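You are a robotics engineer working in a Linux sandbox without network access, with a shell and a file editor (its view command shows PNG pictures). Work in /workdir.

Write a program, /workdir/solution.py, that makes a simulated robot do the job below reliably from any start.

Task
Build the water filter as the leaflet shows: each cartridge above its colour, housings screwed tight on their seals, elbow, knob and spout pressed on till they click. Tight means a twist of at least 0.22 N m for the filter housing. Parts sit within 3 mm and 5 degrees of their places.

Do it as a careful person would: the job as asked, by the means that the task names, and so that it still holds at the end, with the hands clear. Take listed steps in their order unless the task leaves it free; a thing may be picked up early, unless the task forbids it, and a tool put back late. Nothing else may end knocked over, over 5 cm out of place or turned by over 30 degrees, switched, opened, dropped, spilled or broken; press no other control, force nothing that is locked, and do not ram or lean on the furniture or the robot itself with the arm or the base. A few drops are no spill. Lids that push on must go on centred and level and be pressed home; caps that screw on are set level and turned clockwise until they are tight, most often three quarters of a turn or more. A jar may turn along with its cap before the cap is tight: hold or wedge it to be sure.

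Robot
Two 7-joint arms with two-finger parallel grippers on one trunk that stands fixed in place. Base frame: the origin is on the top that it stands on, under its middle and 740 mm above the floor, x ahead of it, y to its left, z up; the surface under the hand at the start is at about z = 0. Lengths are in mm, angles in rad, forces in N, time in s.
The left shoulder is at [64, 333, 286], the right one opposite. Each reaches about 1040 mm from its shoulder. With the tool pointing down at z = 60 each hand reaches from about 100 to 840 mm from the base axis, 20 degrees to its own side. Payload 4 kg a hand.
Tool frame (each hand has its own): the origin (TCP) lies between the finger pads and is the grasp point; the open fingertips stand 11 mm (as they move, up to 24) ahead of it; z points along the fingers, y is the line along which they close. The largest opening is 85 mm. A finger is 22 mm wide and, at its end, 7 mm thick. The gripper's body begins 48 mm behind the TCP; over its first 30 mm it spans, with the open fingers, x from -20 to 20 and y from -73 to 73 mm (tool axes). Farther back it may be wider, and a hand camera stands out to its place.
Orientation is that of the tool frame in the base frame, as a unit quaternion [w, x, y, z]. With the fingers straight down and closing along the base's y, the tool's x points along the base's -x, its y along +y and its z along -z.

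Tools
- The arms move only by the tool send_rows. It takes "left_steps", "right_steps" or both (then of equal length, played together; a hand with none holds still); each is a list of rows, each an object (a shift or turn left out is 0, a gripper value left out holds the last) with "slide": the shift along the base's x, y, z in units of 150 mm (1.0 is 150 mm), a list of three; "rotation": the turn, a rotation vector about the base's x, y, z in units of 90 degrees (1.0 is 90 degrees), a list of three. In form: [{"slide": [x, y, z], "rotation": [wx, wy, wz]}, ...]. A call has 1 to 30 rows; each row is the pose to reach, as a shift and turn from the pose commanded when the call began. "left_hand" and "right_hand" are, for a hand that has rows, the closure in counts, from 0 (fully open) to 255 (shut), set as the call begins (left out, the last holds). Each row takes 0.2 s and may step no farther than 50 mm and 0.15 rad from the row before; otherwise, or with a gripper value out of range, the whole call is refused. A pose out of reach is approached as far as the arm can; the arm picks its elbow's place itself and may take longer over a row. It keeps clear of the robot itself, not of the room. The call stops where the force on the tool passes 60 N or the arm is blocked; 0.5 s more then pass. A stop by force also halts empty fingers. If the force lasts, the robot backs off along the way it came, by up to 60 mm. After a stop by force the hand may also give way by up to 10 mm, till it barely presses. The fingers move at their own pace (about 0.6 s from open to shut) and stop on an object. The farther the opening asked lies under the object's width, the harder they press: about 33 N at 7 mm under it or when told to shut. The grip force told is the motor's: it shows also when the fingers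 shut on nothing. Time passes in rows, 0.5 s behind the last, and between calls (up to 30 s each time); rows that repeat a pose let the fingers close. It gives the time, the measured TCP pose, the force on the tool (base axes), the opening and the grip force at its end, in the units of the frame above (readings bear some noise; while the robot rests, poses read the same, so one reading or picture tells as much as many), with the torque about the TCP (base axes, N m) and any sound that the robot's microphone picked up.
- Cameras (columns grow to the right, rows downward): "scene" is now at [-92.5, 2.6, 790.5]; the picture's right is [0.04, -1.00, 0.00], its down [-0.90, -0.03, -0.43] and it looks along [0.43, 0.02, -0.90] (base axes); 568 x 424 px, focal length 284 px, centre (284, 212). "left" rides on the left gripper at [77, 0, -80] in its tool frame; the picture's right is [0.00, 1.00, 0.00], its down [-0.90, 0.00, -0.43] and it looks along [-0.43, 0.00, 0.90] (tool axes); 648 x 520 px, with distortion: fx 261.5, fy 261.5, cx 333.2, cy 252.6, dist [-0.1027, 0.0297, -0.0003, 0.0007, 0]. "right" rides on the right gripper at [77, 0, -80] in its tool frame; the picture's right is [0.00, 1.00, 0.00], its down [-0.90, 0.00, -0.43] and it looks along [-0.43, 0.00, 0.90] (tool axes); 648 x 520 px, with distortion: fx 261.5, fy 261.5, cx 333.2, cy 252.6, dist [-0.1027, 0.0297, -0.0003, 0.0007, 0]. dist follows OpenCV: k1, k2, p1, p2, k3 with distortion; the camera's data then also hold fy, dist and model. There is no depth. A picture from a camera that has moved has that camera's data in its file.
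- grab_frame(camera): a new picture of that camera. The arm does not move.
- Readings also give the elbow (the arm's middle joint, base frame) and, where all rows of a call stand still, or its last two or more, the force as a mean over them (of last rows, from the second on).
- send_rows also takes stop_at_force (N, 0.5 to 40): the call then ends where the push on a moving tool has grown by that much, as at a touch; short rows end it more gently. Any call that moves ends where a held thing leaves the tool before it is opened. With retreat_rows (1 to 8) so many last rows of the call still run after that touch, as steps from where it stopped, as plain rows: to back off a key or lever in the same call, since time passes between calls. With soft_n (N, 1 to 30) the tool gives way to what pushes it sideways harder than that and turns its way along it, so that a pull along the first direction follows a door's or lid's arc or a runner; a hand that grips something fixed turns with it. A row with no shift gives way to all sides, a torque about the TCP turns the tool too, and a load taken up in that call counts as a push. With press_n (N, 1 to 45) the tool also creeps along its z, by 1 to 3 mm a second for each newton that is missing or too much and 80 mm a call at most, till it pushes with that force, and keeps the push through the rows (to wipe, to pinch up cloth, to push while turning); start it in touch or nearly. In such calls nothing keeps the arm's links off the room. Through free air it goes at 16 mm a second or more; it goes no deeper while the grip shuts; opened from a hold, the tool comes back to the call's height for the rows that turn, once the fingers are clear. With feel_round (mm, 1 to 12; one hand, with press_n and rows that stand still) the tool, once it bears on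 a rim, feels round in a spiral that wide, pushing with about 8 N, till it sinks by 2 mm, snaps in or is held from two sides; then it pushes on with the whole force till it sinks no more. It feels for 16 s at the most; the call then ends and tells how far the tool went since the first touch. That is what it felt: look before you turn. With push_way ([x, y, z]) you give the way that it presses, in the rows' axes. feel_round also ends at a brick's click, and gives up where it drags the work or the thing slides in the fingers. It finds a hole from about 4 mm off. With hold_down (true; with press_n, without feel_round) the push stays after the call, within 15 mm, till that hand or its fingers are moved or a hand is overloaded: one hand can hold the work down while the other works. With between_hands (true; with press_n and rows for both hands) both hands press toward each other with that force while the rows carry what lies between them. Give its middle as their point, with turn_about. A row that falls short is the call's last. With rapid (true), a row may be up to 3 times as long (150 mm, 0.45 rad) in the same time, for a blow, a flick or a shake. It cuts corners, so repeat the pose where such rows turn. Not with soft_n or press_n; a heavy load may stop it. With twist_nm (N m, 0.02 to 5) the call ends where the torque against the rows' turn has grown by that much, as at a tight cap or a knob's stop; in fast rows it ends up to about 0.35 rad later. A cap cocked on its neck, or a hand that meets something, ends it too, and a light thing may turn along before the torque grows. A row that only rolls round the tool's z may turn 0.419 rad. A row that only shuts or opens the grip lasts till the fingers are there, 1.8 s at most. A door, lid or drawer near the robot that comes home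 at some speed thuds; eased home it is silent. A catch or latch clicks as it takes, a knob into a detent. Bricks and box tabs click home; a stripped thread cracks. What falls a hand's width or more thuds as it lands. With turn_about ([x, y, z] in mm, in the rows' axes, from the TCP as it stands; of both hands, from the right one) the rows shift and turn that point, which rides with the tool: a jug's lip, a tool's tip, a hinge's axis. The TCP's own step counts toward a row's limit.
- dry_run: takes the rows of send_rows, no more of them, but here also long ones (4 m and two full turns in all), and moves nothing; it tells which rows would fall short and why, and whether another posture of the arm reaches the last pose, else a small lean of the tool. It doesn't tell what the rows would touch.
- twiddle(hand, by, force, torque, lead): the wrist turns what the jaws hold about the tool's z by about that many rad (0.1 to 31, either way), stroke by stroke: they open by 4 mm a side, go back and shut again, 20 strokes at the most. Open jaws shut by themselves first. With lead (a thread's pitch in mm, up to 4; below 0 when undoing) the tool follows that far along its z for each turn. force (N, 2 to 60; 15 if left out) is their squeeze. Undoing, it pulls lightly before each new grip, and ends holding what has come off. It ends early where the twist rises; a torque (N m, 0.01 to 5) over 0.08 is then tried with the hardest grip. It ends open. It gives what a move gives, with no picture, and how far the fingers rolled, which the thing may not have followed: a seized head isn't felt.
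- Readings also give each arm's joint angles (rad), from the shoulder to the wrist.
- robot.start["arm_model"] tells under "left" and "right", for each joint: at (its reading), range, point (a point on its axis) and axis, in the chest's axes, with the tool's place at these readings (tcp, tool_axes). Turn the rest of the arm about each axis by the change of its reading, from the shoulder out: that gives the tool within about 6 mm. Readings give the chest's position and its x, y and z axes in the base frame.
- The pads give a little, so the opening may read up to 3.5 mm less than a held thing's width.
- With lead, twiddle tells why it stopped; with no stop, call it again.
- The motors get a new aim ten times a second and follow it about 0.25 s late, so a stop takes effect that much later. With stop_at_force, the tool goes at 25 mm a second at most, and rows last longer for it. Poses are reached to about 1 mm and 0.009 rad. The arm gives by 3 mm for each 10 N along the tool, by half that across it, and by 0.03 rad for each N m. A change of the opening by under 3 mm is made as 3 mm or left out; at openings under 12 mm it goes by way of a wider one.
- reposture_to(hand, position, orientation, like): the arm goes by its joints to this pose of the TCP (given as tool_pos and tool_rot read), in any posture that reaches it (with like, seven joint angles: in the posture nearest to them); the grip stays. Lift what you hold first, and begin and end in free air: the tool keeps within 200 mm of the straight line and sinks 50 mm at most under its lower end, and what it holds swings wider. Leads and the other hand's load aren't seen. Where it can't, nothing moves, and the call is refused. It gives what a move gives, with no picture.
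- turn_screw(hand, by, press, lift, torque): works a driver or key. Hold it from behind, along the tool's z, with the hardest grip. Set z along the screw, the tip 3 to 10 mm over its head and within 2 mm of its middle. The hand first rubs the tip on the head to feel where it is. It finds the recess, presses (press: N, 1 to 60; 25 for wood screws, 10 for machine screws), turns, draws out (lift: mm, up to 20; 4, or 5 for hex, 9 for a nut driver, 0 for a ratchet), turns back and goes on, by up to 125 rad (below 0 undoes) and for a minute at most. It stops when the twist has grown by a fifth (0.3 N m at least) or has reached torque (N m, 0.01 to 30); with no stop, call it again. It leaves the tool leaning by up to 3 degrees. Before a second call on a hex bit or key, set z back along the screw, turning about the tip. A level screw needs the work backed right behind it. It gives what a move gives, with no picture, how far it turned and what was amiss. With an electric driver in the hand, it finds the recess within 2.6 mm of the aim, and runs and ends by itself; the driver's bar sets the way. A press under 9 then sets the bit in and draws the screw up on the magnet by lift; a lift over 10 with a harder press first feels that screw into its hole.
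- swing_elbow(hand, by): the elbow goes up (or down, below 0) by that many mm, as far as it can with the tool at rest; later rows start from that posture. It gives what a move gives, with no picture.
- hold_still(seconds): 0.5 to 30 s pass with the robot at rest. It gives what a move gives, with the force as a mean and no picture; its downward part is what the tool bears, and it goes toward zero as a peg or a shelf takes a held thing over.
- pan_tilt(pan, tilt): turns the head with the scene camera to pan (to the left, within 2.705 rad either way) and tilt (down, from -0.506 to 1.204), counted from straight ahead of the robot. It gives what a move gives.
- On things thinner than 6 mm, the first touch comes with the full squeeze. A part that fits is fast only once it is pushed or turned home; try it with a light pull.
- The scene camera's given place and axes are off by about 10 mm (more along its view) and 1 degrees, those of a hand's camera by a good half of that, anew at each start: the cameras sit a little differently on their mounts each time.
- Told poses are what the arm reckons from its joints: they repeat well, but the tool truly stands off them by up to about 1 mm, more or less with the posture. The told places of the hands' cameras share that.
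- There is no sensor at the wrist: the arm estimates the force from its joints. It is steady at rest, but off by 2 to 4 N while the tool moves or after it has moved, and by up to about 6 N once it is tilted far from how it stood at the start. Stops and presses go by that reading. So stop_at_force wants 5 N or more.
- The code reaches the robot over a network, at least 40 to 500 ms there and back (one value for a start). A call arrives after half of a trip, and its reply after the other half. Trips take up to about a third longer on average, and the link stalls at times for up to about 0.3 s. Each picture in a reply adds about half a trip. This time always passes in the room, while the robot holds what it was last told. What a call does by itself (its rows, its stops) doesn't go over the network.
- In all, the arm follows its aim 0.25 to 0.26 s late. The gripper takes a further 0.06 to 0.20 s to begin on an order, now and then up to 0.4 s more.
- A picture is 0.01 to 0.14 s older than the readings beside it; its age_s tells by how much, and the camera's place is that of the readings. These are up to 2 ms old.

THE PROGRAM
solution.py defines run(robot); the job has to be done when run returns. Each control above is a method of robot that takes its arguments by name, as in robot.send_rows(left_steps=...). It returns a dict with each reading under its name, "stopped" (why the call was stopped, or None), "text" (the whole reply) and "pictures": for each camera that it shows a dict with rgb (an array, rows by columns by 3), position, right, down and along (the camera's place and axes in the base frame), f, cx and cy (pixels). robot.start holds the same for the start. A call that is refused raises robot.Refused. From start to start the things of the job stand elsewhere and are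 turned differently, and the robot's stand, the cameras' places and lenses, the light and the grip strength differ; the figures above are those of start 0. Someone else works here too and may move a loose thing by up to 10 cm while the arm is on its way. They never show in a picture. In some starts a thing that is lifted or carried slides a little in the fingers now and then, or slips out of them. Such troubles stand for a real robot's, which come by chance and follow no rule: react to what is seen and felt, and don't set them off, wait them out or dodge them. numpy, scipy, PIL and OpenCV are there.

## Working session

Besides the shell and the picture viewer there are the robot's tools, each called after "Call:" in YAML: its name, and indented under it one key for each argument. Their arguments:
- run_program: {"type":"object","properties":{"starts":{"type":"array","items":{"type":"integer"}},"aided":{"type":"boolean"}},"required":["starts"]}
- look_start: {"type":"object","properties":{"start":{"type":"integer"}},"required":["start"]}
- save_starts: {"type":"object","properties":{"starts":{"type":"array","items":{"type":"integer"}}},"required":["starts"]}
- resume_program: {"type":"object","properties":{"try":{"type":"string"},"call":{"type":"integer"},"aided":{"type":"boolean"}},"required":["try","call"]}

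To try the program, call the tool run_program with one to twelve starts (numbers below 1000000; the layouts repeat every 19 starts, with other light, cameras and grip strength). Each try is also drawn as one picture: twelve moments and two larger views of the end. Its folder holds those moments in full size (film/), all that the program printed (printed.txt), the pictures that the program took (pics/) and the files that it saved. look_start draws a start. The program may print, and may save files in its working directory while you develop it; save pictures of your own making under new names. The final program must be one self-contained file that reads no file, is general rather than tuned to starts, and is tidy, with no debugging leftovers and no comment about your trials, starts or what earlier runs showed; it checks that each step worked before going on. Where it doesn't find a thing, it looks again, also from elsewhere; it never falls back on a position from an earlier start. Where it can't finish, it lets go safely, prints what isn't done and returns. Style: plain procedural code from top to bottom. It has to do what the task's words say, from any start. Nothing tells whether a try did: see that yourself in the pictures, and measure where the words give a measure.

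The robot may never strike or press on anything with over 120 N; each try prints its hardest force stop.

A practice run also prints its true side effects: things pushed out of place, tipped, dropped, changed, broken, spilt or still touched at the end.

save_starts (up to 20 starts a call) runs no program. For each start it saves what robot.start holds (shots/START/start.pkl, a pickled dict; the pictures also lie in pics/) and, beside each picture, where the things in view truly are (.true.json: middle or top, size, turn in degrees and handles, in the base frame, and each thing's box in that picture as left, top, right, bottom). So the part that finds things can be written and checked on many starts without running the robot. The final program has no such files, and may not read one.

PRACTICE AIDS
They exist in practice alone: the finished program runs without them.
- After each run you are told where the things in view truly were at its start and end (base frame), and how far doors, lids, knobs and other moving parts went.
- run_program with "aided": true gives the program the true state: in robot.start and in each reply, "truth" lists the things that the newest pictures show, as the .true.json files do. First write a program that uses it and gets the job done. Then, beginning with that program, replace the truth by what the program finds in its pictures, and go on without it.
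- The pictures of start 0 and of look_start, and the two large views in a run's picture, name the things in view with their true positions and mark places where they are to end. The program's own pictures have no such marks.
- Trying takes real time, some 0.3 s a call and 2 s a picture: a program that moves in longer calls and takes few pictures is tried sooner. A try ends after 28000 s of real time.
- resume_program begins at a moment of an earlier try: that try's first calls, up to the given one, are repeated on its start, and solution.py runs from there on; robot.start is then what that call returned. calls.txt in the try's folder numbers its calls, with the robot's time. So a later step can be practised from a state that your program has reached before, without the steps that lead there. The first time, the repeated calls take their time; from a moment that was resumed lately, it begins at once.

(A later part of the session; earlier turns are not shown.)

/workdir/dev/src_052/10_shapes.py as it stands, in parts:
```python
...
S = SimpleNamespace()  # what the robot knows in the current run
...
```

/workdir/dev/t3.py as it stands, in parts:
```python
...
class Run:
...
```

Call:
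run_program:
  starts: [12,16,61,75,6,38,9,13,17,18,8,10]
  aided: true

```text
start 12: the program ran to its end; ended at 1867 s after 993 calls; force stops 0; side effects: none; picture: runs/052_start12/film.png
truly, at the start (base frame, mm): housing seal middle [259.0, 341.0, 19.0], turned -97.0 degrees; sediment cartridge middle [231.0, -17.0, 40.0], turned -178.0 degrees; housing seal middle [249.0, 257.0, 19.0], turned -97.0 degrees; carbon cartridge middle [58.0, 140.0, 40.0], turned 47.0 degrees; housing seal middle [238.0, 172.0, 19.0], turned -97.0 degrees; mineral cartridge middle [468.0, 354.0, 40.0], turned -8.0 degrees; filter housing middle [337.0, 494.0, 26.0], turned 5.0 degrees; filter housing middle [140.0, 494.0, 26.0], turned 20.0 degrees; filter housing middle [459.0, 435.0, 26.0], turned -23.0 degrees; inlet elbow middle [473.0, 514.0, 8.0], turned 41.0 degrees; valve knob middle [146.0, 278.0, 12.0], turned -62.0 degrees; swivel spout middle [448.0, 43.0, 9.0], turned 21.0 degrees; tap cover middle [400.0, -135.0, 19.0], turned -90.0 degrees; knurled clamp ring middle [320.0, -140.0, 12.0], turned -90.0 degrees; new tap cartridge middle [243.0, -145.0, 37.0], turned -90.0 degrees; filter base middle [365.0, 260.0, 25.0], turned -90.0 degrees
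truly, at the end (base frame, mm): sediment cartridge middle [365.0, 345.0, 74.0], turned -81.0 degrees; carbon cartridge middle [364.0, 260.0, 74.0], turned 1.0 degrees; mineral cartridge middle [365.0, 175.0, 74.0], turned -29.0 degrees; filter housing middle [365.0, 260.0, 85.0], turned 116.0 degrees; filter housing middle [364.0, 345.0, 85.0], turned 140.0 degrees; filter housing middle [365.0, 175.0, 85.0], turned -169.0 degrees; inlet elbow middle [355.0, 403.0, 57.0], turned -91.0 degrees; valve knob middle [342.0, 117.0, 50.0], turned -126.0 degrees; swivel spout middle [367.0, 115.0, 101.0], turned -90.0 degrees
orange cartridge: the orange cartridge is not where it was
housing: the housing is not where it was
real 2761 cpu 372

start 16: the program ran to its end; ended at 1970 s after 1088 calls; force stops 0; side effects: none; picture: runs/052_start16/film.png
truly, at the start (base frame, mm): housing seal middle [251.0, 425.0, 19.0], turned -86.0 degrees; sediment cartridge middle [162.0, 334.0, 40.0], turned -50.0 degrees; housing seal middle [258.0, 340.0, 19.0], turned -86.0 degrees; carbon cartridge middle [301.0, 129.0, 40.0], turned 108.0 degrees; housing seal middle [264.0, 255.0, 19.0], turned -86.0 degrees; mineral cartridge middle [132.0, -38.0, 40.0], turned -131.0 degrees; filter housing middle [305.0, 665.0, 26.0], turned 106.0 degrees; filter housing middle [187.0, 701.0, 26.0], turned 85.0 degrees; inlet elbow middle [461.0, 424.0, 8.0], turned 178.0 degrees; valve knob middle [442.0, 62.0, 12.0], turned -48.0 degrees; swivel spout middle [367.0, 28.0, 9.0], turned -35.0 degrees; tap cover middle [428.0, -46.0, 19.0], turned -89.0 degrees; knurled clamp ring middle [348.0, -53.0, 12.0], turned -89.0 degrees; new tap cartridge middle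 [243.0, -45.0, 37.0], turned -90.0 degrees; tap handle middle [450.0, -145.0, 13.0], turned -90.0 degrees; slip washer middle [240.0, -110.0, 3.0], turned -90.0 degrees
truly, at the end (base frame, mm): housing seal middle [366.0, 360.0, 36.0], turned -116.0 degrees; sediment cartridge middle [365.0, 445.0, 74.0], turned 23.0 degrees; housing seal middle [366.0, 445.0, 36.0], turned -74.0 degrees; carbon cartridge middle [366.0, 360.0, 74.0], turned 161.0 degrees; housing seal middle [366.0, 275.0, 36.0], turned 57.0 degrees; mineral cartridge middle [365.0, 276.0, 74.0], turned -74.0 degrees; filter housing middle [365.0, 360.0, 85.0], turned -135.0 degrees; filter housing middle [365.0, 275.0, 85.0], turned -131.0 degrees; filter housing middle [365.0, 445.0, 85.0], turned 158.0 degrees; inlet elbow middle [357.0, 503.0, 57.0], turned -92.0 degrees; valve knob middle [341.0, 217.0, 50.0], turned -50.0 degrees; swivel spout middle [367.0, 214.0, 101.0], turned -88.0 degrees
seal: the seal slipped out of the fingers
seal: the seal is not where it was
real 3350 cpu 599

start 61: the program ran to its end; ended at 1860 s after 907 calls; force stops 0; side effects: none; picture: runs/052_start61/film.png
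truly, at the start (base frame, mm): housing seal middle [206.0, 131.0, 19.0], turned -93.0 degrees; sediment cartridge middle [168.0, -257.0, 40.0], turned 29.0 degrees; housing seal middle [202.0, 46.0, 19.0], turned -93.0 degrees; carbon cartridge middle [465.0, 76.0, 40.0], turned -53.0 degrees; housing seal middle [198.0, -39.0, 19.0], turned -93.0 degrees; mineral cartridge middle [318.0, -172.0, 40.0], turned 124.0 degrees; filter housing middle [460.0, 175.0, 26.0], turned -85.0 degrees; filter housing middle [90.0, 200.0, 26.0], turned -68.0 degrees; filter housing middle [413.0, 300.0, 26.0], turned -93.0 degrees; inlet elbow middle [313.0, 413.0, 8.0], turned 31.0 degrees; valve knob middle [460.0, -122.0, 12.0], turned -25.0 degrees; swivel spout middle [206.0, -134.0, 12.0], turned -94.0 degrees; filter base middle [365.0, 60.0, 25.0], turned -90.0 degrees; filter leaflet middle [612.0, 78.0, 133.0], turned -89.0 degrees; seal board middle [202.0, 46.0, 12.0], turned -93.0 degrees; tap cover middle [400.0, -335.0, 19.0], turned -90.0 degrees
truly, at the end (base frame, mm): housing seal middle [364.0, 60.0, 36.0], turned -123.0 degrees; sediment cartridge middle [365.0, 146.0, 74.0], turned 79.0 degrees; housing seal middle [365.0, 145.0, 36.0], turned -60.0 degrees; carbon cartridge middle [364.0, 61.0, 74.0], turned -62.0 degrees; housing seal middle [365.0, -24.0, 37.0], turned -93.0 degrees; mineral cartridge middle [364.0, -25.0, 74.0], turned 139.0 degrees; filter housing middle [364.0, -25.0, 85.0], turned -118.0 degrees; filter housing middle [365.0, 145.0, 85.0], turned -161.0 degrees; filter housing middle [365.0, 60.0, 85.0], turned -179.0 degrees; inlet elbow middle [356.0, 203.0, 57.0], turned -92.0 degrees; valve knob middle [340.0, -83.0,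 50.0], turned -22.0 degrees; swivel spout middle [366.0, -85.0, 101.0], turned -89.0 degrees
spout: the spout slipped out of the fingers
real 2817 cpu 388

start 75: the program ran to its end; ended at 1921 s after 1094 calls; force stops 0; side effects: none; picture: runs/052_start75/film.png
truly, at the start (base frame, mm): housing seal middle [202.0, 162.0, 19.0], turned -90.0 degrees; sediment cartridge middle [99.0, -147.0, 40.0], turned 115.0 degrees; housing seal middle [201.0, 77.0, 19.0], turned -90.0 degrees; carbon cartridge middle [200.0, -160.0, 40.0], turned 154.0 degrees; housing seal middle [201.0, -8.0, 19.0], turned -90.0 degrees; mineral cartridge middle [406.0, -167.0, 40.0], turned -88.0 degrees; filter housing middle [415.0, -32.0, 26.0], turned 5.0 degrees; filter housing middle [321.0, 355.0, 26.0], turned 92.0 degrees; filter housing middle [412.0, 126.0, 26.0], turned -161.0 degrees; inlet elbow middle [110.0, 165.0, 8.0], turned -88.0 degrees; valve knob middle [395.0, -281.0, 12.0], turned -112.0 degrees; swivel spout middle [16.0, -134.0, 9.0], turned -28.0 degrees; filter leaflet middle [559.0, 10.0, 133.0], turned -90.0 degrees; filter base middle [315.0, 10.0, 25.0], turned -90.0 degrees; tap cover middle [350.0, -385.0, 19.0], turned -90.0 degrees; knurled clamp ring middle [270.0, -390.0, 12.0], turned -90.0 degrees
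truly, at the end (base frame, mm): sediment cartridge middle [313.0, 96.0, 74.0], turned 147.0 degrees; carbon cartridge middle [314.0, 10.0, 74.0], turned -166.0 degrees; housing seal middle [313.0, 96.0, 36.0], turned -65.0 degrees; mineral cartridge middle [315.0, -74.0, 74.0], turned -90.0 degrees; filter housing middle [313.0, 95.0, 85.0], turned 165.0 degrees; filter housing middle [315.0, -75.0, 85.0], turned 111.0 degrees; filter housing middle [314.0, 10.0, 85.0], turned 44.0 degrees; inlet elbow middle [305.0, 153.0, 57.0], turned -88.0 degrees; valve knob middle [291.0, -133.0, 50.0], turned -24.0 degrees; swivel spout middle [317.0, -135.0, 101.0], turned -89.0 degrees
real 3033 cpu 469

start 6: the program ran to its end; ended at 2303 s after 1153 calls; force stops 0; side effects: none; picture: runs/052_start6/film.png
truly, at the start (base frame, mm): housing seal middle [245.0, 159.0, 19.0], turned -85.0 degrees; sediment cartridge middle [466.0, 33.0, 40.0], turned -56.0 degrees; housing seal middle [253.0, 74.0, 19.0], turned -85.0 degrees; carbon cartridge middle [457.0, -37.0, 40.0], turned -64.0 degrees; housing seal middle [261.0, -10.0, 19.0], turned -85.0 degrees; mineral cartridge middle [167.0, 189.0, 40.0], turned 163.0 degrees; filter housing middle [427.0, 382.0, 26.0], turned 69.0 degrees; filter housing middle [248.0, 343.0, 26.0], turned 98.0 degrees; filter housing middle [269.0, 458.0, 26.0], turned 41.0 degrees; inlet elbow middle [465.0, 442.0, 8.0], turned -85.0 degrees; valve knob middle [402.0, -169.0, 12.0], turned -65.0 degrees; swivel spout middle [466.0, -116.0, 9.0], turned -140.0 degrees; filter base middle [365.0, 110.0, 25.0], turned -90.0 degrees; filter leaflet middle [609.0, 110.0, 133.0], turned -90.0 degrees; seal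 board middle [253.0, 74.0, 12.0], turned -85.0 degrees; tap cover middle [400.0, -285.0, 19.0], turned -90.0 degrees
truly, at the end (base frame, mm): sediment cartridge middle [363.0, 195.0, 74.0], turned -31.0 degrees; carbon cartridge middle [363.0, 110.0, 74.0], turned -55.0 degrees; mineral cartridge middle [362.0, 25.0, 74.0], turned 106.0 degrees; filter housing middle [363.0, 195.0, 85.0], turned 61.0 degrees; filter housing middle [363.0, 25.0, 85.0], turned 153.0 degrees; filter housing middle [363.0, 110.0, 85.0], turned 17.0 degrees; inlet elbow middle [355.0, 253.0, 57.0], turned -88.0 degrees; valve knob middle [339.0, -33.0, 50.0], turned -63.0 degrees; swivel spout middle [364.0, -34.0, 101.0], turned -91.0 degrees
seal: the seal slipped out of the fingers
orange cartridge: the orange cartridge is not where it was
orange cartridge: the orange cartridge is not where it was
orange cartridge: the orange cartridge is not where it was
housing: the housing slipped out of the fingers
real 3006 cpu 426

start 38: the program ran to its end; ended at 2347 s after 1181 calls; force stops 0; side effects: none; picture: runs/052_start38/film.png
truly, at the start (base frame, mm): housing seal middle [253.0, 79.0, 19.0], turned -89.0 degrees; sediment cartridge middle [411.0, -310.0, 40.0], turned 155.0 degrees; housing seal middle [254.0, -6.0, 19.0], turned -89.0 degrees; carbon cartridge middle [97.0, 16.0, 40.0], turned 74.0 degrees; housing seal middle [255.0, -91.0, 19.0], turned -89.0 degrees; mineral cartridge middle [263.0, -244.0, 40.0], turned -15.0 degrees; filter housing middle [437.0, 371.0, 26.0], turned -2.0 degrees; filter housing middle [345.0, 261.0, 26.0], turned 100.0 degrees; filter housing middle [239.0, 303.0, 26.0], turned 94.0 degrees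; inlet elbow middle [169.0, -48.0, 8.0], turned 158.0 degrees; valve knob middle [473.0, -188.0, 12.0], turned 31.0 degrees; swivel spout middle [452.0, -253.0, 9.0], turned -77.0 degrees; filter base middle [365.0, 10.0, 25.0], turned -90.0 degrees; seal board middle [254.0, -6.0, 12.0], turned -89.0 degrees; filter leaflet middle [610.0, 123.0, 133.0], turned -87.0 degrees; tap cover middle [400.0, -385.0, 19.0], turned -90.0 degrees
truly, at the end (base frame, mm): housing seal middle [363.0, 10.0, 36.0], turned -61.0 degrees; sediment cartridge middle [364.0, 96.0, 74.0], turned -139.0 degrees; housing seal middle [363.0, 96.0, 36.0], turned -47.0 degrees; carbon cartridge middle [363.0, 11.0, 74.0], turned 37.0 degrees; housing seal middle [363.0, -74.0, 36.0], turned -60.0 degrees; mineral cartridge middle [363.0, -75.0, 74.0], turned 0.0 degrees; filter housing middle [364.0, -74.0, 85.0], turned -137.0 degrees; filter housing middle [364.0, 96.0, 85.0], turned 150.0 degrees; filter housing middle [364.0, 11.0, 85.0], turned 135.0 degrees; inlet elbow middle [356.0, 154.0, 57.0], turned -92.0 degrees; valve knob middle [340.0, -132.0, 50.0], turned 30.0 degrees; swivel spout middle [365.0, -135.0, 101.0], turned -88.0 degrees
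black cartridge: the black cartridge slipped out of the fingers
real 3110 cpu 460

start 9: the program ran to its end; ended at 1755 s after 911 calls; force stops 0; side effects: none; picture: runs/052_start9/film.png
truly, at the start (base frame, mm): housing seal middle [256.0, 164.0, 19.0], turned -91.0 degrees; sediment cartridge middle [42.0, -188.0, 40.0], turned 129.0 degrees; housing seal middle [254.0, 79.0, 19.0], turned -91.0 degrees; carbon cartridge middle [146.0, -1.0, 40.0], turned 163.0 degrees; housing seal middle [253.0, -6.0, 19.0], turned -91.0 degrees; mineral cartridge middle [452.0, 205.0, 40.0], turned 147.0 degrees; filter housing middle [348.0, 316.0, 26.0], turned 180.0 degrees; filter housing middle [140.0, 197.0, 26.0], turned 55.0 degrees; filter housing middle [191.0, 365.0, 26.0], turned 33.0 degrees; inlet elbow middle [265.0, 433.0, 8.0], turned 150.0 degrees; valve knob middle [428.0, -153.0, 12.0], turned 20.0 degrees; swivel spout middle [112.0, -147.0, 9.0], turned 48.0 degrees; filter leaflet middle [605.0, 116.0, 133.0], turned -94.0 degrees; filter base middle [365.0, 60.0, 25.0], turned -90.0 degrees; seal board middle [254.0, 79.0, 12.0], turned -91.0 degrees
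truly, at the end (base frame, mm): housing seal middle [366.0, -26.0, 36.0], turned -89.0 degrees; sediment cartridge middle [364.0, 145.0, 74.0], turned -177.0 degrees; housing seal middle [364.0, 145.0, 36.0], turned -56.0 degrees; carbon cartridge middle [364.0, 60.0, 74.0], turned -168.0 degrees; housing seal middle [364.0, 60.0, 36.0], turned -55.0 degrees; mineral cartridge middle [365.0, -25.0, 74.0], turned 124.0 degrees; filter housing middle [364.0, 145.0, 85.0], turned 170.0 degrees; filter housing middle [365.0, -25.0, 85.0], turned 103.0 degrees; filter housing middle [365.0, 60.0, 85.0], turned 123.0 degrees; inlet elbow middle [356.0, 203.0, 57.0], turned -90.0 degrees; valve knob middle [341.0, -83.0, 50.0], turned -10.0 degrees; swivel spout middle [366.0, -85.0, 101.0], turned -89.0 degrees
real 2683 cpu 366

start 13: the program ran to its end; ended at 1709 s after 954 calls; force stops 0; side effects: none; picture: runs/052_start13/film.png
truly, at the start (base frame, mm): housing seal middle [206.0, 182.0, 19.0], turned -89.0 degrees; sediment cartridge middle [273.0, -163.0, 40.0], turned 15.0 degrees; housing seal middle [208.0, 97.0, 19.0], turned -89.0 degrees; carbon cartridge middle [36.0, -102.0, 40.0], turned 139.0 degrees; housing seal middle [209.0, 12.0, 19.0], turned -89.0 degrees; mineral cartridge middle [98.0, -10.0, 40.0], turned -78.0 degrees; filter housing middle [274.0, 348.0, 26.0], turned -154.0 degrees; filter housing middle [232.0, 451.0, 26.0], turned -19.0 degrees; filter housing middle [512.0, 392.0, 26.0], turned 164.0 degrees; inlet elbow middle [334.0, 494.0, 8.0], turned 110.0 degrees; valve knob middle [132.0, -144.0, 12.0], turned 168.0 degrees; swivel spout middle [383.0, 29.0, 9.0], turned 77.0 degrees; filter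 leaflet middle [567.0, 96.0, 133.0], turned -87.0 degrees; filter base middle [315.0, 110.0, 25.0], turned -90.0 degrees; seal board middle [208.0, 97.0, 12.0], turned -89.0 degrees; tap cover middle [350.0, -285.0, 19.0], turned -90.0 degrees
truly, at the end (base frame, mm): sediment cartridge middle [321.0, 199.0, 74.0], turned 56.0 degrees; carbon cartridge middle [319.0, 114.0, 74.0], turned -148.0 degrees; mineral cartridge middle [316.0, 29.0, 74.0], turned -42.0 degrees; filter housing middle [317.0, 29.0, 85.0], turned -65.0 degrees; filter housing middle [320.0, 199.0, 85.0], turned -169.0 degrees; filter housing middle [318.0, 114.0, 85.0], turned -174.0 degrees; inlet elbow middle [313.0, 257.0, 57.0], turned -90.0 degrees; valve knob middle [292.0, -28.0, 50.0], turned 169.0 degrees; swivel spout middle [317.0, -32.0, 101.0], turned -89.0 degrees
real 2774 cpu 391

start 17: the program ran to its end; ended at 1797 s after 876 calls; force stops 0; side effects: none; picture: runs/052_start17/film.png
truly, at the start (base frame, mm): housing seal middle [255.0, 376.0, 19.0], turned -96.0 degrees; sediment cartridge middle [458.0, 156.0, 40.0], turned -88.0 degrees; housing seal middle [245.0, 291.0, 19.0], turned -96.0 degrees; carbon cartridge middle [465.0, 93.0, 40.0], turned -129.0 degrees; housing seal middle [236.0, 207.0, 19.0], turned -96.0 degrees; mineral cartridge middle [432.0, 26.0, 40.0], turned 34.0 degrees; filter housing middle [413.0, 601.0, 26.0], turned 47.0 degrees; filter housing middle [433.0, 474.0, 26.0], turned -60.0 degrees; inlet elbow middle [476.0, 275.0, 8.0], turned 86.0 degrees; valve knob middle [390.0, -45.0, 12.0], turned 7.0 degrees; swivel spout middle [230.0, 119.0, 12.0], turned -48.0 degrees; filter base middle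 [365.0, 260.0, 25.0], turned -90.0 degrees; filter leaflet middle [611.0, 259.0, 133.0], turned -90.0 degrees; tap cover middle [400.0, -135.0, 19.0], turned -90.0 degrees; knurled clamp ring middle [320.0, -140.0, 12.0], turned -90.0 degrees; seal board middle [245.0, 291.0, 12.0], turned -96.0 degrees
truly, at the end (base frame, mm): housing seal middle [365.0, 175.0, 36.0], turned -75.0 degrees; sediment cartridge middle [364.0, 345.0, 74.0], turned -64.0 degrees; housing seal middle [364.0, 345.0, 36.0], turned -100.0 degrees; carbon cartridge middle [365.0, 260.0, 74.0], turned -122.0 degrees; housing seal middle [364.0, 260.0, 36.0], turned -20.0 degrees; mineral cartridge middle [365.0, 175.0, 74.0], turned 27.0 degrees; filter housing middle [365.0, 175.0, 85.0], turned 76.0 degrees; filter housing middle [364.0, 345.0, 85.0], turned 118.0 degrees; filter housing middle [364.0, 260.0, 85.0], turned 145.0 degrees; inlet elbow middle [355.0, 403.0, 57.0], turned -91.0 degrees; valve knob middle [341.0, 117.0, 50.0], turned -19.0 degrees; swivel spout middle [366.0, 114.0, 101.0], turned -89.0 degrees
real 2929 cpu 418

start 18: the program ran to its end; ended at 2126 s after 1137 calls; force stops 0; side effects: none; picture: runs/052_start18/film.png
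truly, at the start (base frame, mm): housing seal middle [202.0, 162.0, 19.0], turned -90.0 degrees; sediment cartridge middle [99.0, -147.0, 40.0], turned 115.0 degrees; housing seal middle [201.0, 77.0, 19.0], turned -90.0 degrees; carbon cartridge middle [200.0, -160.0, 40.0], turned 154.0 degrees; housing seal middle [201.0, -8.0, 19.0], turned -90.0 degrees; mineral cartridge middle [406.0, -166.0, 40.0], turned -88.0 degrees; filter housing middle [415.0, -31.0, 26.0], turned 5.0 degrees; filter housing middle [321.0, 355.0, 26.0], turned 92.0 degrees; filter housing middle [412.0, 126.0, 26.0], turned -161.0 degrees; inlet elbow middle [110.0, 165.0, 8.0], turned -88.0 degrees; valve knob middle [395.0, -281.0, 12.0], turned -112.0 degrees; swivel spout middle [16.0, -134.0, 9.0], turned -28.0 degrees; filter leaflet middle [559.0, 10.0, 133.0], turned -90.0 degrees; filter base middle [315.0, 10.0, 25.0], turned -90.0 degrees; tap cover middle [350.0, -385.0, 19.0], turned -90.0 degrees; seal board middle [201.0, 77.0, 12.0], turned -90.0 degrees
truly, at the end (base frame, mm): sediment cartridge middle [314.0, 95.0, 74.0], turned 157.0 degrees; carbon cartridge middle [314.0, 10.0, 74.0], turned -168.0 degrees; mineral cartridge middle [315.0, -75.0, 74.0], turned -81.0 degrees; filter housing middle [315.0, 10.0, 85.0], turned 157.0 degrees; filter housing middle [315.0, -75.0, 85.0], turned 115.0 degrees; filter housing middle [314.0, 95.0, 85.0], turned 176.0 degrees; inlet elbow middle [306.0, 153.0, 57.0], turned -91.0 degrees; valve knob middle [291.0, -133.0, 50.0], turned -148.0 degrees; swivel spout middle [317.0, -135.0, 101.0], turned -90.0 degrees
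elbow: the elbow is not where it was
real 3010 cpu 435

start 8: the program ran to its end; ended at 2011 s after 1023 calls; force stops 0; side effects: none; picture: runs/052_start8/film.png
truly, at the start (base frame, mm): housing seal middle [222.0, 162.0, 19.0], turned -86.0 degrees; sediment cartridge middle [395.0, -168.0, 40.0], turned -13.0 degrees; housing seal middle [228.0, 78.0, 19.0], turned -86.0 degrees; carbon cartridge middle [113.0, -53.0, 40.0], turned -97.0 degrees; housing seal middle [233.0, -7.0, 19.0], turned -86.0 degrees; mineral cartridge middle [454.0, -16.0, 40.0], turned -169.0 degrees; filter housing middle [179.0, 319.0, 26.0], turned 28.0 degrees; filter housing middle [441.0, 399.0, 26.0], turned -60.0 degrees; filter housing middle [316.0, 407.0, 26.0], turned 145.0 degrees; inlet elbow middle [341.0, 294.0, 8.0], turned -56.0 degrees; valve knob middle [366.0, -248.0, 12.0], turned 32.0 degrees; swivel spout middle [276.0, -237.0, 9.0], turned -166.0 degrees; filter base middle [365.0, 60.0, 25.0], turned -90.0 degrees; filter leaflet middle [607.0, 84.0, 133.0], turned -87.0 degrees; seal board middle [228.0, 78.0, 12.0], turned -86.0 degrees; tap cover middle [400.0, -335.0, 19.0], turned -90.0 degrees
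truly, at the end (base frame, mm): housing seal middle [365.0, -25.0, 36.0], turned -29.0 degrees; sediment cartridge middle [366.0, 145.0, 74.0], turned 16.0 degrees; carbon cartridge middle [366.0, 60.0, 74.0], turned -131.0 degrees; mineral cartridge middle [365.0, -25.0, 74.0], turned -157.0 degrees; filter housing middle [365.0, 60.0, 85.0], turned 103.0 degrees; filter housing middle [365.0, 145.0, 85.0], turned 114.0 degrees; filter housing middle [365.0, -25.0, 85.0], turned 123.0 degrees; inlet elbow middle [357.0, 203.0, 57.0], turned -90.0 degrees; valve knob middle [341.0, -83.0, 50.0], turned 2.0 degrees; swivel spout middle [367.0, -85.0, 101.0], turned -91.0 degrees
real 2916 cpu 403

start 10: the program ran to its end; ended at 2554 s after 1137 calls; force stops 0; side effects: none; picture: runs/052_start10/film.png
truly, at the start (base frame, mm): housing seal middle [195.0, 295.0, 19.0], turned -90.0 degrees; sediment cartridge middle [113.0, -3.0, 40.0], turned -119.0 degrees; housing seal middle [195.0, 210.0, 19.0], turned -90.0 degrees; carbon cartridge middle [72.0, -132.0, 40.0], turned -10.0 degrees; housing seal middle [195.0, 125.0, 19.0], turned -90.0 degrees; mineral cartridge middle [252.0, 11.0, 40.0], turned -89.0 degrees; filter housing middle [262.0, 431.0, 26.0], turned -93.0 degrees; filter housing middle [405.0, 548.0, 26.0], turned -110.0 degrees; filter housing middle [119.0, 465.0, 26.0], turned 51.0 degrees; inlet elbow middle [217.0, 592.0, 8.0], turned 94.0 degrees; valve knob middle [75.0, 198.0, 12.0], turned -154.0 degrees; swivel spout middle [306.0, -25.0, 9.0], turned -142.0 degrees; filter leaflet middle [496.0, 166.0, 133.0], turned -91.0 degrees; tap cover middle [350.0, -185.0, 19.0], turned -90.0 degrees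; filter base middle [315.0, 210.0, 25.0], turned -90.0 degrees; knurled clamp ring middle [270.0, -190.0, 12.0], turned -90.0 degrees
truly, at the end (base frame, mm): sediment cartridge middle [309.0, 298.0, 74.0], turned -67.0 degrees; housing seal middle [310.0, 298.0, 36.0], turned -89.0 degrees; carbon cartridge middle [311.0, 213.0, 74.0], turned 60.0 degrees; housing seal middle [313.0, 128.0, 36.0], turned -38.0 degrees; mineral cartridge middle [313.0, 128.0, 74.0], turned -71.0 degrees; filter housing middle [313.0, 128.0, 85.0], turned 104.0 degrees; filter housing middle [309.0, 298.0, 85.0], turned -125.0 degrees; filter housing middle [311.0, 213.0, 85.0], turned -19.0 degrees; inlet elbow middle [299.0, 356.0, 57.0], turned -88.0 degrees; valve knob middle [290.0, 70.0, 50.0], turned 118.0 degrees; swivel spout middle [316.0, 68.0, 101.0], turned -90.0 degrees
seal: the seal slipped out of the fingers
housing: the housing does not come tight
housing: the housing does not come tight
real 3180 cpu 414
```

```bash
cd /workdir/runs; grep -n "SETBACK" 052_start*/dbg.txt | cut -c1-140; grep -n -B14 -A8 "SETBACK the housing does" 052_start10/dbg.txt | cut -c1-230 | head -90
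```

```text
052_start10/dbg.txt:106: 205 p204  374.3 SETBACK the seal slipped out of the fingers
052_start10/dbg.txt:210: 447 p436  951.8 SETBACK the housing does not come tight
052_start10/dbg.txt:230: 475 p463 1150.1 SETBACK the housing does not come tight
052_start12/dbg.txt:152: 272 p272  469.7 SETBACK the orange cartridge is not where it was
052_start12/dbg.txt:222: 450 p450  838.8 SETBACK the housing is not where it was
052_start16/dbg.txt:121: 292 p291  468.6 SETBACK the seal slipped out of the fingers
052_start16/dbg.txt:138: 339 p339  550.9 SETBACK the seal is not where it was
052_start18/dbg.txt:313: 794 p794 1538.5 SETBACK the elbow is not where it was
052_start38/dbg.txt:150: 325 p324  601.4 SETBACK the black cartridge slipped out of the fingers
052_start6/dbg.txt:100: 215 p212  389.4 SETBACK the seal slipped out of the fingers
052_start6/dbg.txt:189: 372 p372  685.6 SETBACK the orange cartridge is not where it was
052_start6/dbg.txt:203: 420 p420  776.4 SETBACK the orange cartridge is not where it was
052_start6/dbg.txt:216: 478 p478  882.5 SETBACK the orange cartridge is not where it was
052_start6/dbg.txt:253: 579 p578 1084.7 SETBACK the housing slipped out of the fingers
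052_start61/dbg.txt:321: 791 p790 1648.9 SETBACK the spout slipped out of the fingers
196- 424 p424  777.1 confirm housing 0.65 at 174.5,-84.4,46.7 tilt 0.3 yaw 6.2 | err 0.5,-0.4,0.7 true tilt 0 yaw 90.0
197- 424 p424  777.1 looks housing 0.00 at 174.9,-85.0,48.7 tilt 0.5 yaw 6.2 | err 0.9,-1.0,2.7 true tilt 0 yaw 90.0
198- 426 p426  780.1 held 23 prior housing 0.33 at 174.7,-84.4,96.0 tilt 0.3 yaw 6.2 | err 0.7,-0.4,16.0 true tilt 0 yaw 88.0
199- 426 p426  780.1 SLID housing 0.51 at 174.5,-84.0,87.3 tilt 1.2 yaw 6.2 | err 0.5,0.0,7.3 true tilt 0 yaw 88.0
200- 433 p433  793.7 held 23 prior housing 0.53 at 314.6,295.3,195.7 tilt 0.2 yaw 89.9 | err -0.4,0.3,7.7 true tilt 1 yaw 172.0
201- 433 p433  793.7 SLID housing 0.69 at 313.6,294.6,187.4 tilt 0.6 yaw 89.9 | err -1.4,-0.4,-0.6 true tilt 1 yaw 172.0
202- 433 p433  793.7 confirm filter base 0.96 at 315.1,211.0,25.0 tilt 0.0 yaw 0.0 | err 0.1,1.0,0.0 true tilt 0 yaw -90.0
203- 436 p436  801.0 held 23 prior housing 0.71 at 316.2,296.8,106.6 tilt 0.1 yaw 90.2 | err 0.2,0.8,0.6 true tilt 1 yaw 172.0
204- 436 p436  801.0 confirm filter base 0.88 at 316.1,211.4,25.0 tilt 0.0 yaw 0.2 | err 1.1,1.4,0.0 true tilt 0 yaw -90.0
205- 442 p436  822.5   twiddle left {'by': 16} p [316.2, 297.9, 127.5] F [-3.7, 0.5, -0.3] w 50.8  the arm was blocked (upper arm on something outside); the commanded pose is now the measured one 4.451
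206- 443 p436  840.5   twiddle left {'by': 16} p [317.1, 295.3, 126.0] F [-3.2, -2.6, 0.5] w 50.8  the arm was blocked; the commanded pose is now the measured one 2.635
207- 444 p436  858.1   twiddle left {'by': 16} p [316.8, 298.2, 124.5] F [-1.4, -0.4, -1.1] w 50.8  the arm was blocked (upper arm on something outside); the commanded pose is now the measured one 2.496
208- 445 p436  882.4   twiddle left {'by': 16} p [316.4, 296.8, 123.4] F [-0.8, 0.4, -1.6] w 74.8  the twist at the wrist rose to the torque asked for 1.239
209- 446 p436  950.5   twiddle left {'by': -12.821} p [316.0, 296.7, 134.0] F [-1.8, 1.2, -2.7] w 50.0  it has come off its thread and is still held -12.828
210: 447 p436  951.8 SETBACK the housing does not come tight
211- 448 p436  953.6 move housing left (0, 0, 0, 0) open 73.0 last True cost 0.2
212- 451 p451  959.6 confirm housing 0.64 at 316.0,297.1,91.1 tilt 0.0 yaw 92.7 | err 0.0,0.1,0.1 true tilt 0 yaw 173.0
213- 453 p453  962.2 confirm housing 0.61 at 316.7,297.2,91.1 tilt 0.0 yaw 87.7 | err 0.7,0.2,0.1 true tilt 0 yaw 173.0
214- 455 p453  966.8   send_rows left {'left_hand': 255} p [316.8, 297.0, 130.7] F [-2.4, -0.2, 1.4] w 50.8   
215- 456 p456  966.8 confirm housing 0.63 at 317.2,296.8,92.0 tilt 0.5 yaw 88.0 | err 1.2,-0.2,1.0 true tilt 0 yaw 174.0
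216- 456 p456  966.8 looks housing 0.00 at 317.7,297.2,93.9 tilt 0.4 yaw 88.0 | err 1.7,0.2,2.9 true tilt 0 yaw 174.0
217- 458 p458  969.7 held 23 prior housing 0.72 at 316.5,296.9,141.2 tilt 0.5 yaw 88.0 | err 0.5,-0.1,1.2 true tilt 0 yaw 174.0
218- 460 p460  975.7 held 23 prior housing 0.73 at 316.3,296.2,196.7 tilt 0.1 yaw 90.3 | err 1.3,0.2,1.7 true tilt 1 yaw 176.0
219- 460 p460  975.7 confirm filter base 0.94 at 314.3,212.6,25.0 tilt 0.0 yaw 0.4 | err 0.3,0.6,0.0 true tilt 0 yaw -90.0
220- 463 p463  984.1 held 1 prior housing 0.79 at 313.5,297.7,105.4 tilt 0.1 yaw 90.3 | err 0.5,-0.3,1.4 true tilt 1 yaw 176.0
221- 463 p463  984.1 SLID housing 0.87 at 314.0,297.9,105.8 tilt 0.2 yaw 90.3 | err 1.0,-0.1,1.8 true tilt 1 yaw 176.0
222- 463 p463  984.1 confirm filter base 0.89 at 314.3,212.2,25.0 tilt 0.0 yaw 0.5 | err 0.3,0.2,0.0 true tilt 0 yaw -90.0
223- 466 p463  990.2   send_rows left {'stop_at_force': 8} p [312.9, 297.2, 130.9] F [-1.0, 1.8, -0.8] w 50.8  stopped in row 8 (left hand): the force on the tool changed by as much as was asked; the commanded pose now li 
224- 467 p463  992.6   send_rows left {'press_n': 6} p [312.9, 297.2, 130.9] F [-2.0, 2.0, 4.7] w 50.8   
225- 470 p463 1006.7   twiddle left {'by': 16} p [313.3, 298.4, 125.3] F [-3.6, 1.2, -1.2] w 50.8  the arm was blocked (upper arm on something outside); the commanded pose is now the measured one 4.451
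226- 471 p463 1024.3   twiddle left {'by': 16} p [313.5, 297.9, 123.8] F [-2.0, -2.6, -1.3] w 50.8  the arm was blocked; the commanded pose is now the measured one 2.635
227- 472 p463 1063.0   twiddle left {'by': 16} p [312.7, 297.8, 122.2] F [-1.3, 1.6, 0.2] w 64.3  the twist at the wrist rose to the torque asked for 4.276
228- 473 p463 1075.5   twiddle left {'by': 16} p [311.3, 298.0, 122.2] F [-2.3, 0.9, -1.3] w 74.4  the twist at the wrist rose to the torque asked for 0.0
229- 474 p463 1148.9   twiddle left {'by': -13.361999999999998} p [309.4, 297.5, 129.1] F [-3.5, 0.1, -1.3] w 74.4   -13.369
230: 475 p463 1150.1 SETBACK the housing does not come tight
231- 476 p463 1152.0 move housing left (0, 0, 0, 0) open 73.0 last True cost 1.3
232- 483 p483 1164.7 confirm housing 0.58 at 309.6,297.8,91.1 tilt 0.0 yaw 85.9 | err 0.6,-0.2,0.1 true tilt 0 yaw -149.0
233- 485 p485 1167.3 confirm housing 0.65 at 309.1,298.7,91.1 tilt 0.0 yaw 88.2 | err 0.1,0.7,0.1 true tilt 0 yaw -149.0
234- 487 p485 1171.9   send_rows left {'left_hand': 255} p [309.5, 299.0, 129.8] F [0.2, 0.9, -0.4] w 50.4   
235- 488 p488 1171.9 confirm housing 0.58 at 309.8,298.6,91.1 tilt 0.2 yaw 87.6 | err 0.8,0.6,0.1 true tilt 0 yaw -149.0
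236- 488 p488 1171.9 looks housing 0.00 at 310.0,299.4,93.9 tilt 0.2 yaw 87.6 | err 1.0,1.4,2.9 true tilt 0 yaw -149.0
237- 490 p490 1175.0 held 23 prior housing 0.72 at 309.6,298.7,140.7 tilt 0.2 yaw 87.6 | err 0.6,0.7,-0.3 true tilt 0 yaw -149.0
238- 493 p493 1181.7 held 1 prior housing 0.88 at 313.7,297.0,196.3 tilt 0.3 yaw 120.4 | err 0.7,0.0,0.3 true tilt 0 yaw -116.0
```

```bash
cd /workdir/dev; cat > /tmp/a.py <<'E'
exec(open('t3.py').read())
np.set_printoptions(precision=2,suppress=True,linewidth=200)
r=Run('052_start10'); print('wall',S.wall,S.base_place); print(S.arms['left'].limits.T)
for i in list(range(438,448))+list(range(468,476))+list(range(497,510)):
    l=r.L[i]; o=l['out']
    if l['name']!='grab_frame': print(i,l['name'],np.array(o['left_joint angles']),o['left_elbow'],o['left_tool_pos'],str(o.get('stopped'))[:60])
print(r.L[442]['out']['text'][:1500])
E
python /tmp/a.py; grep -c "blocked" ../runs/05[02]_start*/dbg.txt ../runs/04[6-9]_start*/dbg.txt | grep -v ':0'
```

```text
wall 658.0 [323.3 211.3]
[[-3.05 -2.2  -3.05  0.03 -3.05 -2.04 -3.05]
 [ 3.05  2.2   3.05  2.53  3.05  2.04  3.05]]
438 send_rows [ 0.09  0.14 -0.02  2.29 -0.    0.74 -0.65] [117.0, 330.0, 703.1] [316.6, 297.2, 157.0] None
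439 send_rows [ 0.09  0.16 -0.03  2.3  -0.01  0.69 -0.65] [128.0, 329.0, 701.0] [316.5, 296.2, 146.3] None
440 send_rows [ 0.1   0.16 -0.03  2.3  -0.    0.69 -0.65] [128.0, 329.0, 701.0] [316.5, 296.1, 146.2] None
441 send_rows [ 0.09  0.2  -0.02  2.35 -0.    0.6  -0.64] [141.9, 328.0, 698.8] [316.8, 297.7, 129.7] None
442 twiddle [-0.86  0.92 -1.67  2.33  1.02  1.2   3.08] [267.2, 589.0, 545.1] [316.2, 297.9, 127.5] the arm was blocked (upper arm on something outside); the co
443 twiddle [-0.84  0.95 -1.68  2.33  1.03  1.24  3.08] [277.9, 589.9, 535.0] [317.1, 295.3, 126.0] the arm was blocked; the commanded pose is now the measured 
444 twiddle [-0.84  0.94 -1.67  2.33  1.04  1.22  3.08] [274.8, 590.0, 538.0] [316.8, 298.2, 124.5] the arm was blocked (upper arm on something outside); the co
445 twiddle [-0.82  0.54 -1.28  2.34  0.77  0.79  1.74] [196.0, 490.0, 651.0] [316.4, 296.8, 123.4] the twist at the wrist rose to the torque asked for
446 twiddle [ 0.09  0.18 -0.07  2.35  0.05  0.61 -0.87] [134.8, 329.1, 700.1] [316.0, 296.7, 134.0] it has come off its thread and is still held
447 send_rows [ 0.09  0.18 -0.07  2.35  0.05  0.61 -0.87] [134.8, 329.1, 700.1] [315.9, 296.8, 133.9] None
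468 send_rows [ 0.12  0.18 -0.01  2.36  0.    0.6  -0.65] [137.1, 326.0, 699.9] [312.9, 297.2, 130.9] None
469 send_rows [ 0.12  0.19 -0.01  2.36  0.    0.59 -0.66] [141.0, 326.1, 699.0] [313.3, 297.4, 127.6] None
470 twiddle [-0.86  0.92 -1.66  2.34  1.02  1.2   3.08] [267.1, 588.9, 545.0] [313.3, 298.4, 125.3] the arm was blocked (upper arm on something outside); the co
471 twiddle [-0.85  0.94 -1.66  2.34  1.03  1.21  3.08] [273.0, 590.1, 539.9] [313.5, 297.9, 123.8] the arm was blocked; the commanded pose is now the measured 
472 twiddle [-0.67  0.37 -0.99  2.35  0.53  0.66  1.1 ] [172.1, 428.0, 680.0] [312.7, 297.8, 122.2] the twist at the wrist rose to the torque asked for
473 twiddle [-0.67  0.37 -0.99  2.35  0.53  0.66  1.11] [171.1, 428.0, 680.0] [311.3, 298.0, 122.2] the twist at the wrist rose to the torque asked for
474 twiddle [ 0.79  0.22  0.78  2.38 -0.27  0.62 -1.9 ] [132.9, 267.0, 695.9] [309.4, 297.5, 129.1] None
475 send_rows [ 0.79  0.22  0.78  2.38 -0.27  0.62 -1.9 ] [132.9, 267.0, 695.9] [309.4, 297.5, 129.0] None
497 send_rows [ 0.12  0.15 -0.    2.34 -0.    0.67 -1.71] [121.0, 328.2, 702.0] [309.9, 298.6, 144.0] None
498 send_rows [ 0.13  0.15 -0.    2.36  0.01  0.63 -1.74] [121.0, 328.2, 702.0] [307.1, 298.8, 139.9] None
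499 send_rows [ 0.11  0.18 -0.    2.37 -0.01  0.6  -1.71] [136.1, 326.9, 700.0] [309.3, 298.7, 129.7] None
500 send_rows [ 0.11  0.18 -0.    2.37 -0.01  0.59 -1.71] [136.1, 326.9, 700.0] [307.1, 299.1, 128.5] None
501 send_rows [ 0.12  0.18 -0.    2.37 -0.01  0.6  -1.71] [135.1, 326.8, 700.1] [309.3, 297.9, 130.1] None
502 twiddle [-0.19  0.22 -0.36  2.37  0.14  0.57  0.47] [147.0, 353.0, 697.1] [309.7, 298.1, 123.7] the twist at the wrist rose to the torque asked for
503 send_rows [-0.19  0.22 -0.36  2.37  0.14  0.57  0.47] [147.0, 352.2, 696.9] [309.7, 298.1, 123.7] None
504 send_rows [-0.23  0.22 -0.4   2.37  0.16  0.57  0.64] [147.0, 356.0, 696.9] [309.4, 298.3, 123.8] None
505 send_rows [-0.23  0.22 -0.4   2.37  0.16  0.57  0.65] [147.0, 356.0, 696.9] [309.5, 298.3, 123.8] None
506 send_rows [-0.28  0.09 -0.43  2.28  0.05  0.78  0.77] [91.0, 344.9, 705.0] [309.7, 298.2, 173.9] None
508 send_rows [-0.28  0.09 -0.43  2.28  0.05  0.78  0.76] [92.2, 345.1, 704.8] [309.6, 298.1, 173.6] None
509 reposture_to [-0.27  0.13 -0.2   2.24  0.04  0.9   0.6 ] [111.1, 349.0, 702.8] [290.6, 349.8, 170.9] None
clock: 822.5
left_tool_pos: [316.2, 297.9, 127.5]
left_tool_rot: [0.001, 0.618, 0.786, 0.001]
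left_contact_force: [-3.7, 0.5, -0.3]
left_torque: [-0.06, -0.22, 0.02]
left_grip_width: 50.8
left_grip_force: 35.8
left_joint angles: [-0.86, 0.922, -1.665, 2.328, 1.021, 1.201, 3.079]
left_elbow: [267.2, 589.0, 545.1]
right_tool_pos: [510.4, -459.5, 901.7]
right_tool_rot: [0.361, 0.769, -0.01, 0.527]
right_contact_force: [2.4, -0.2, 1.0]
right_torque: [0.3, -0.11, -0.49]
right_grip_width: 60.0
right_grip_force: 0.1
right_joint angles: [0.628, 0.037, 0.469, 0.606, 0.787, 1.304, 0.131]
right_elbow: [78.1, -324.0, 706.0]
the left upper arm leant on something, up to 20 N
chest position: [0.1, 0.1, 285.9]
chest axes: [[1.0, 0.0, 0.0], [0.0, 1.0, 0.0001], [0.0, -0.0001, 1.0]]
head pan, tilt: [-0.099, 1.15]
stops so far: 1
stopped: the arm was blocked (upper arm on something outside); the commanded pose is now the measured one
fingers rolled: 4.451
strokes: 2
../runs/050_start61/dbg.txt:1
../runs/052_start10/dbg.txt:5
../runs/048_start10/dbg.txt:1
```

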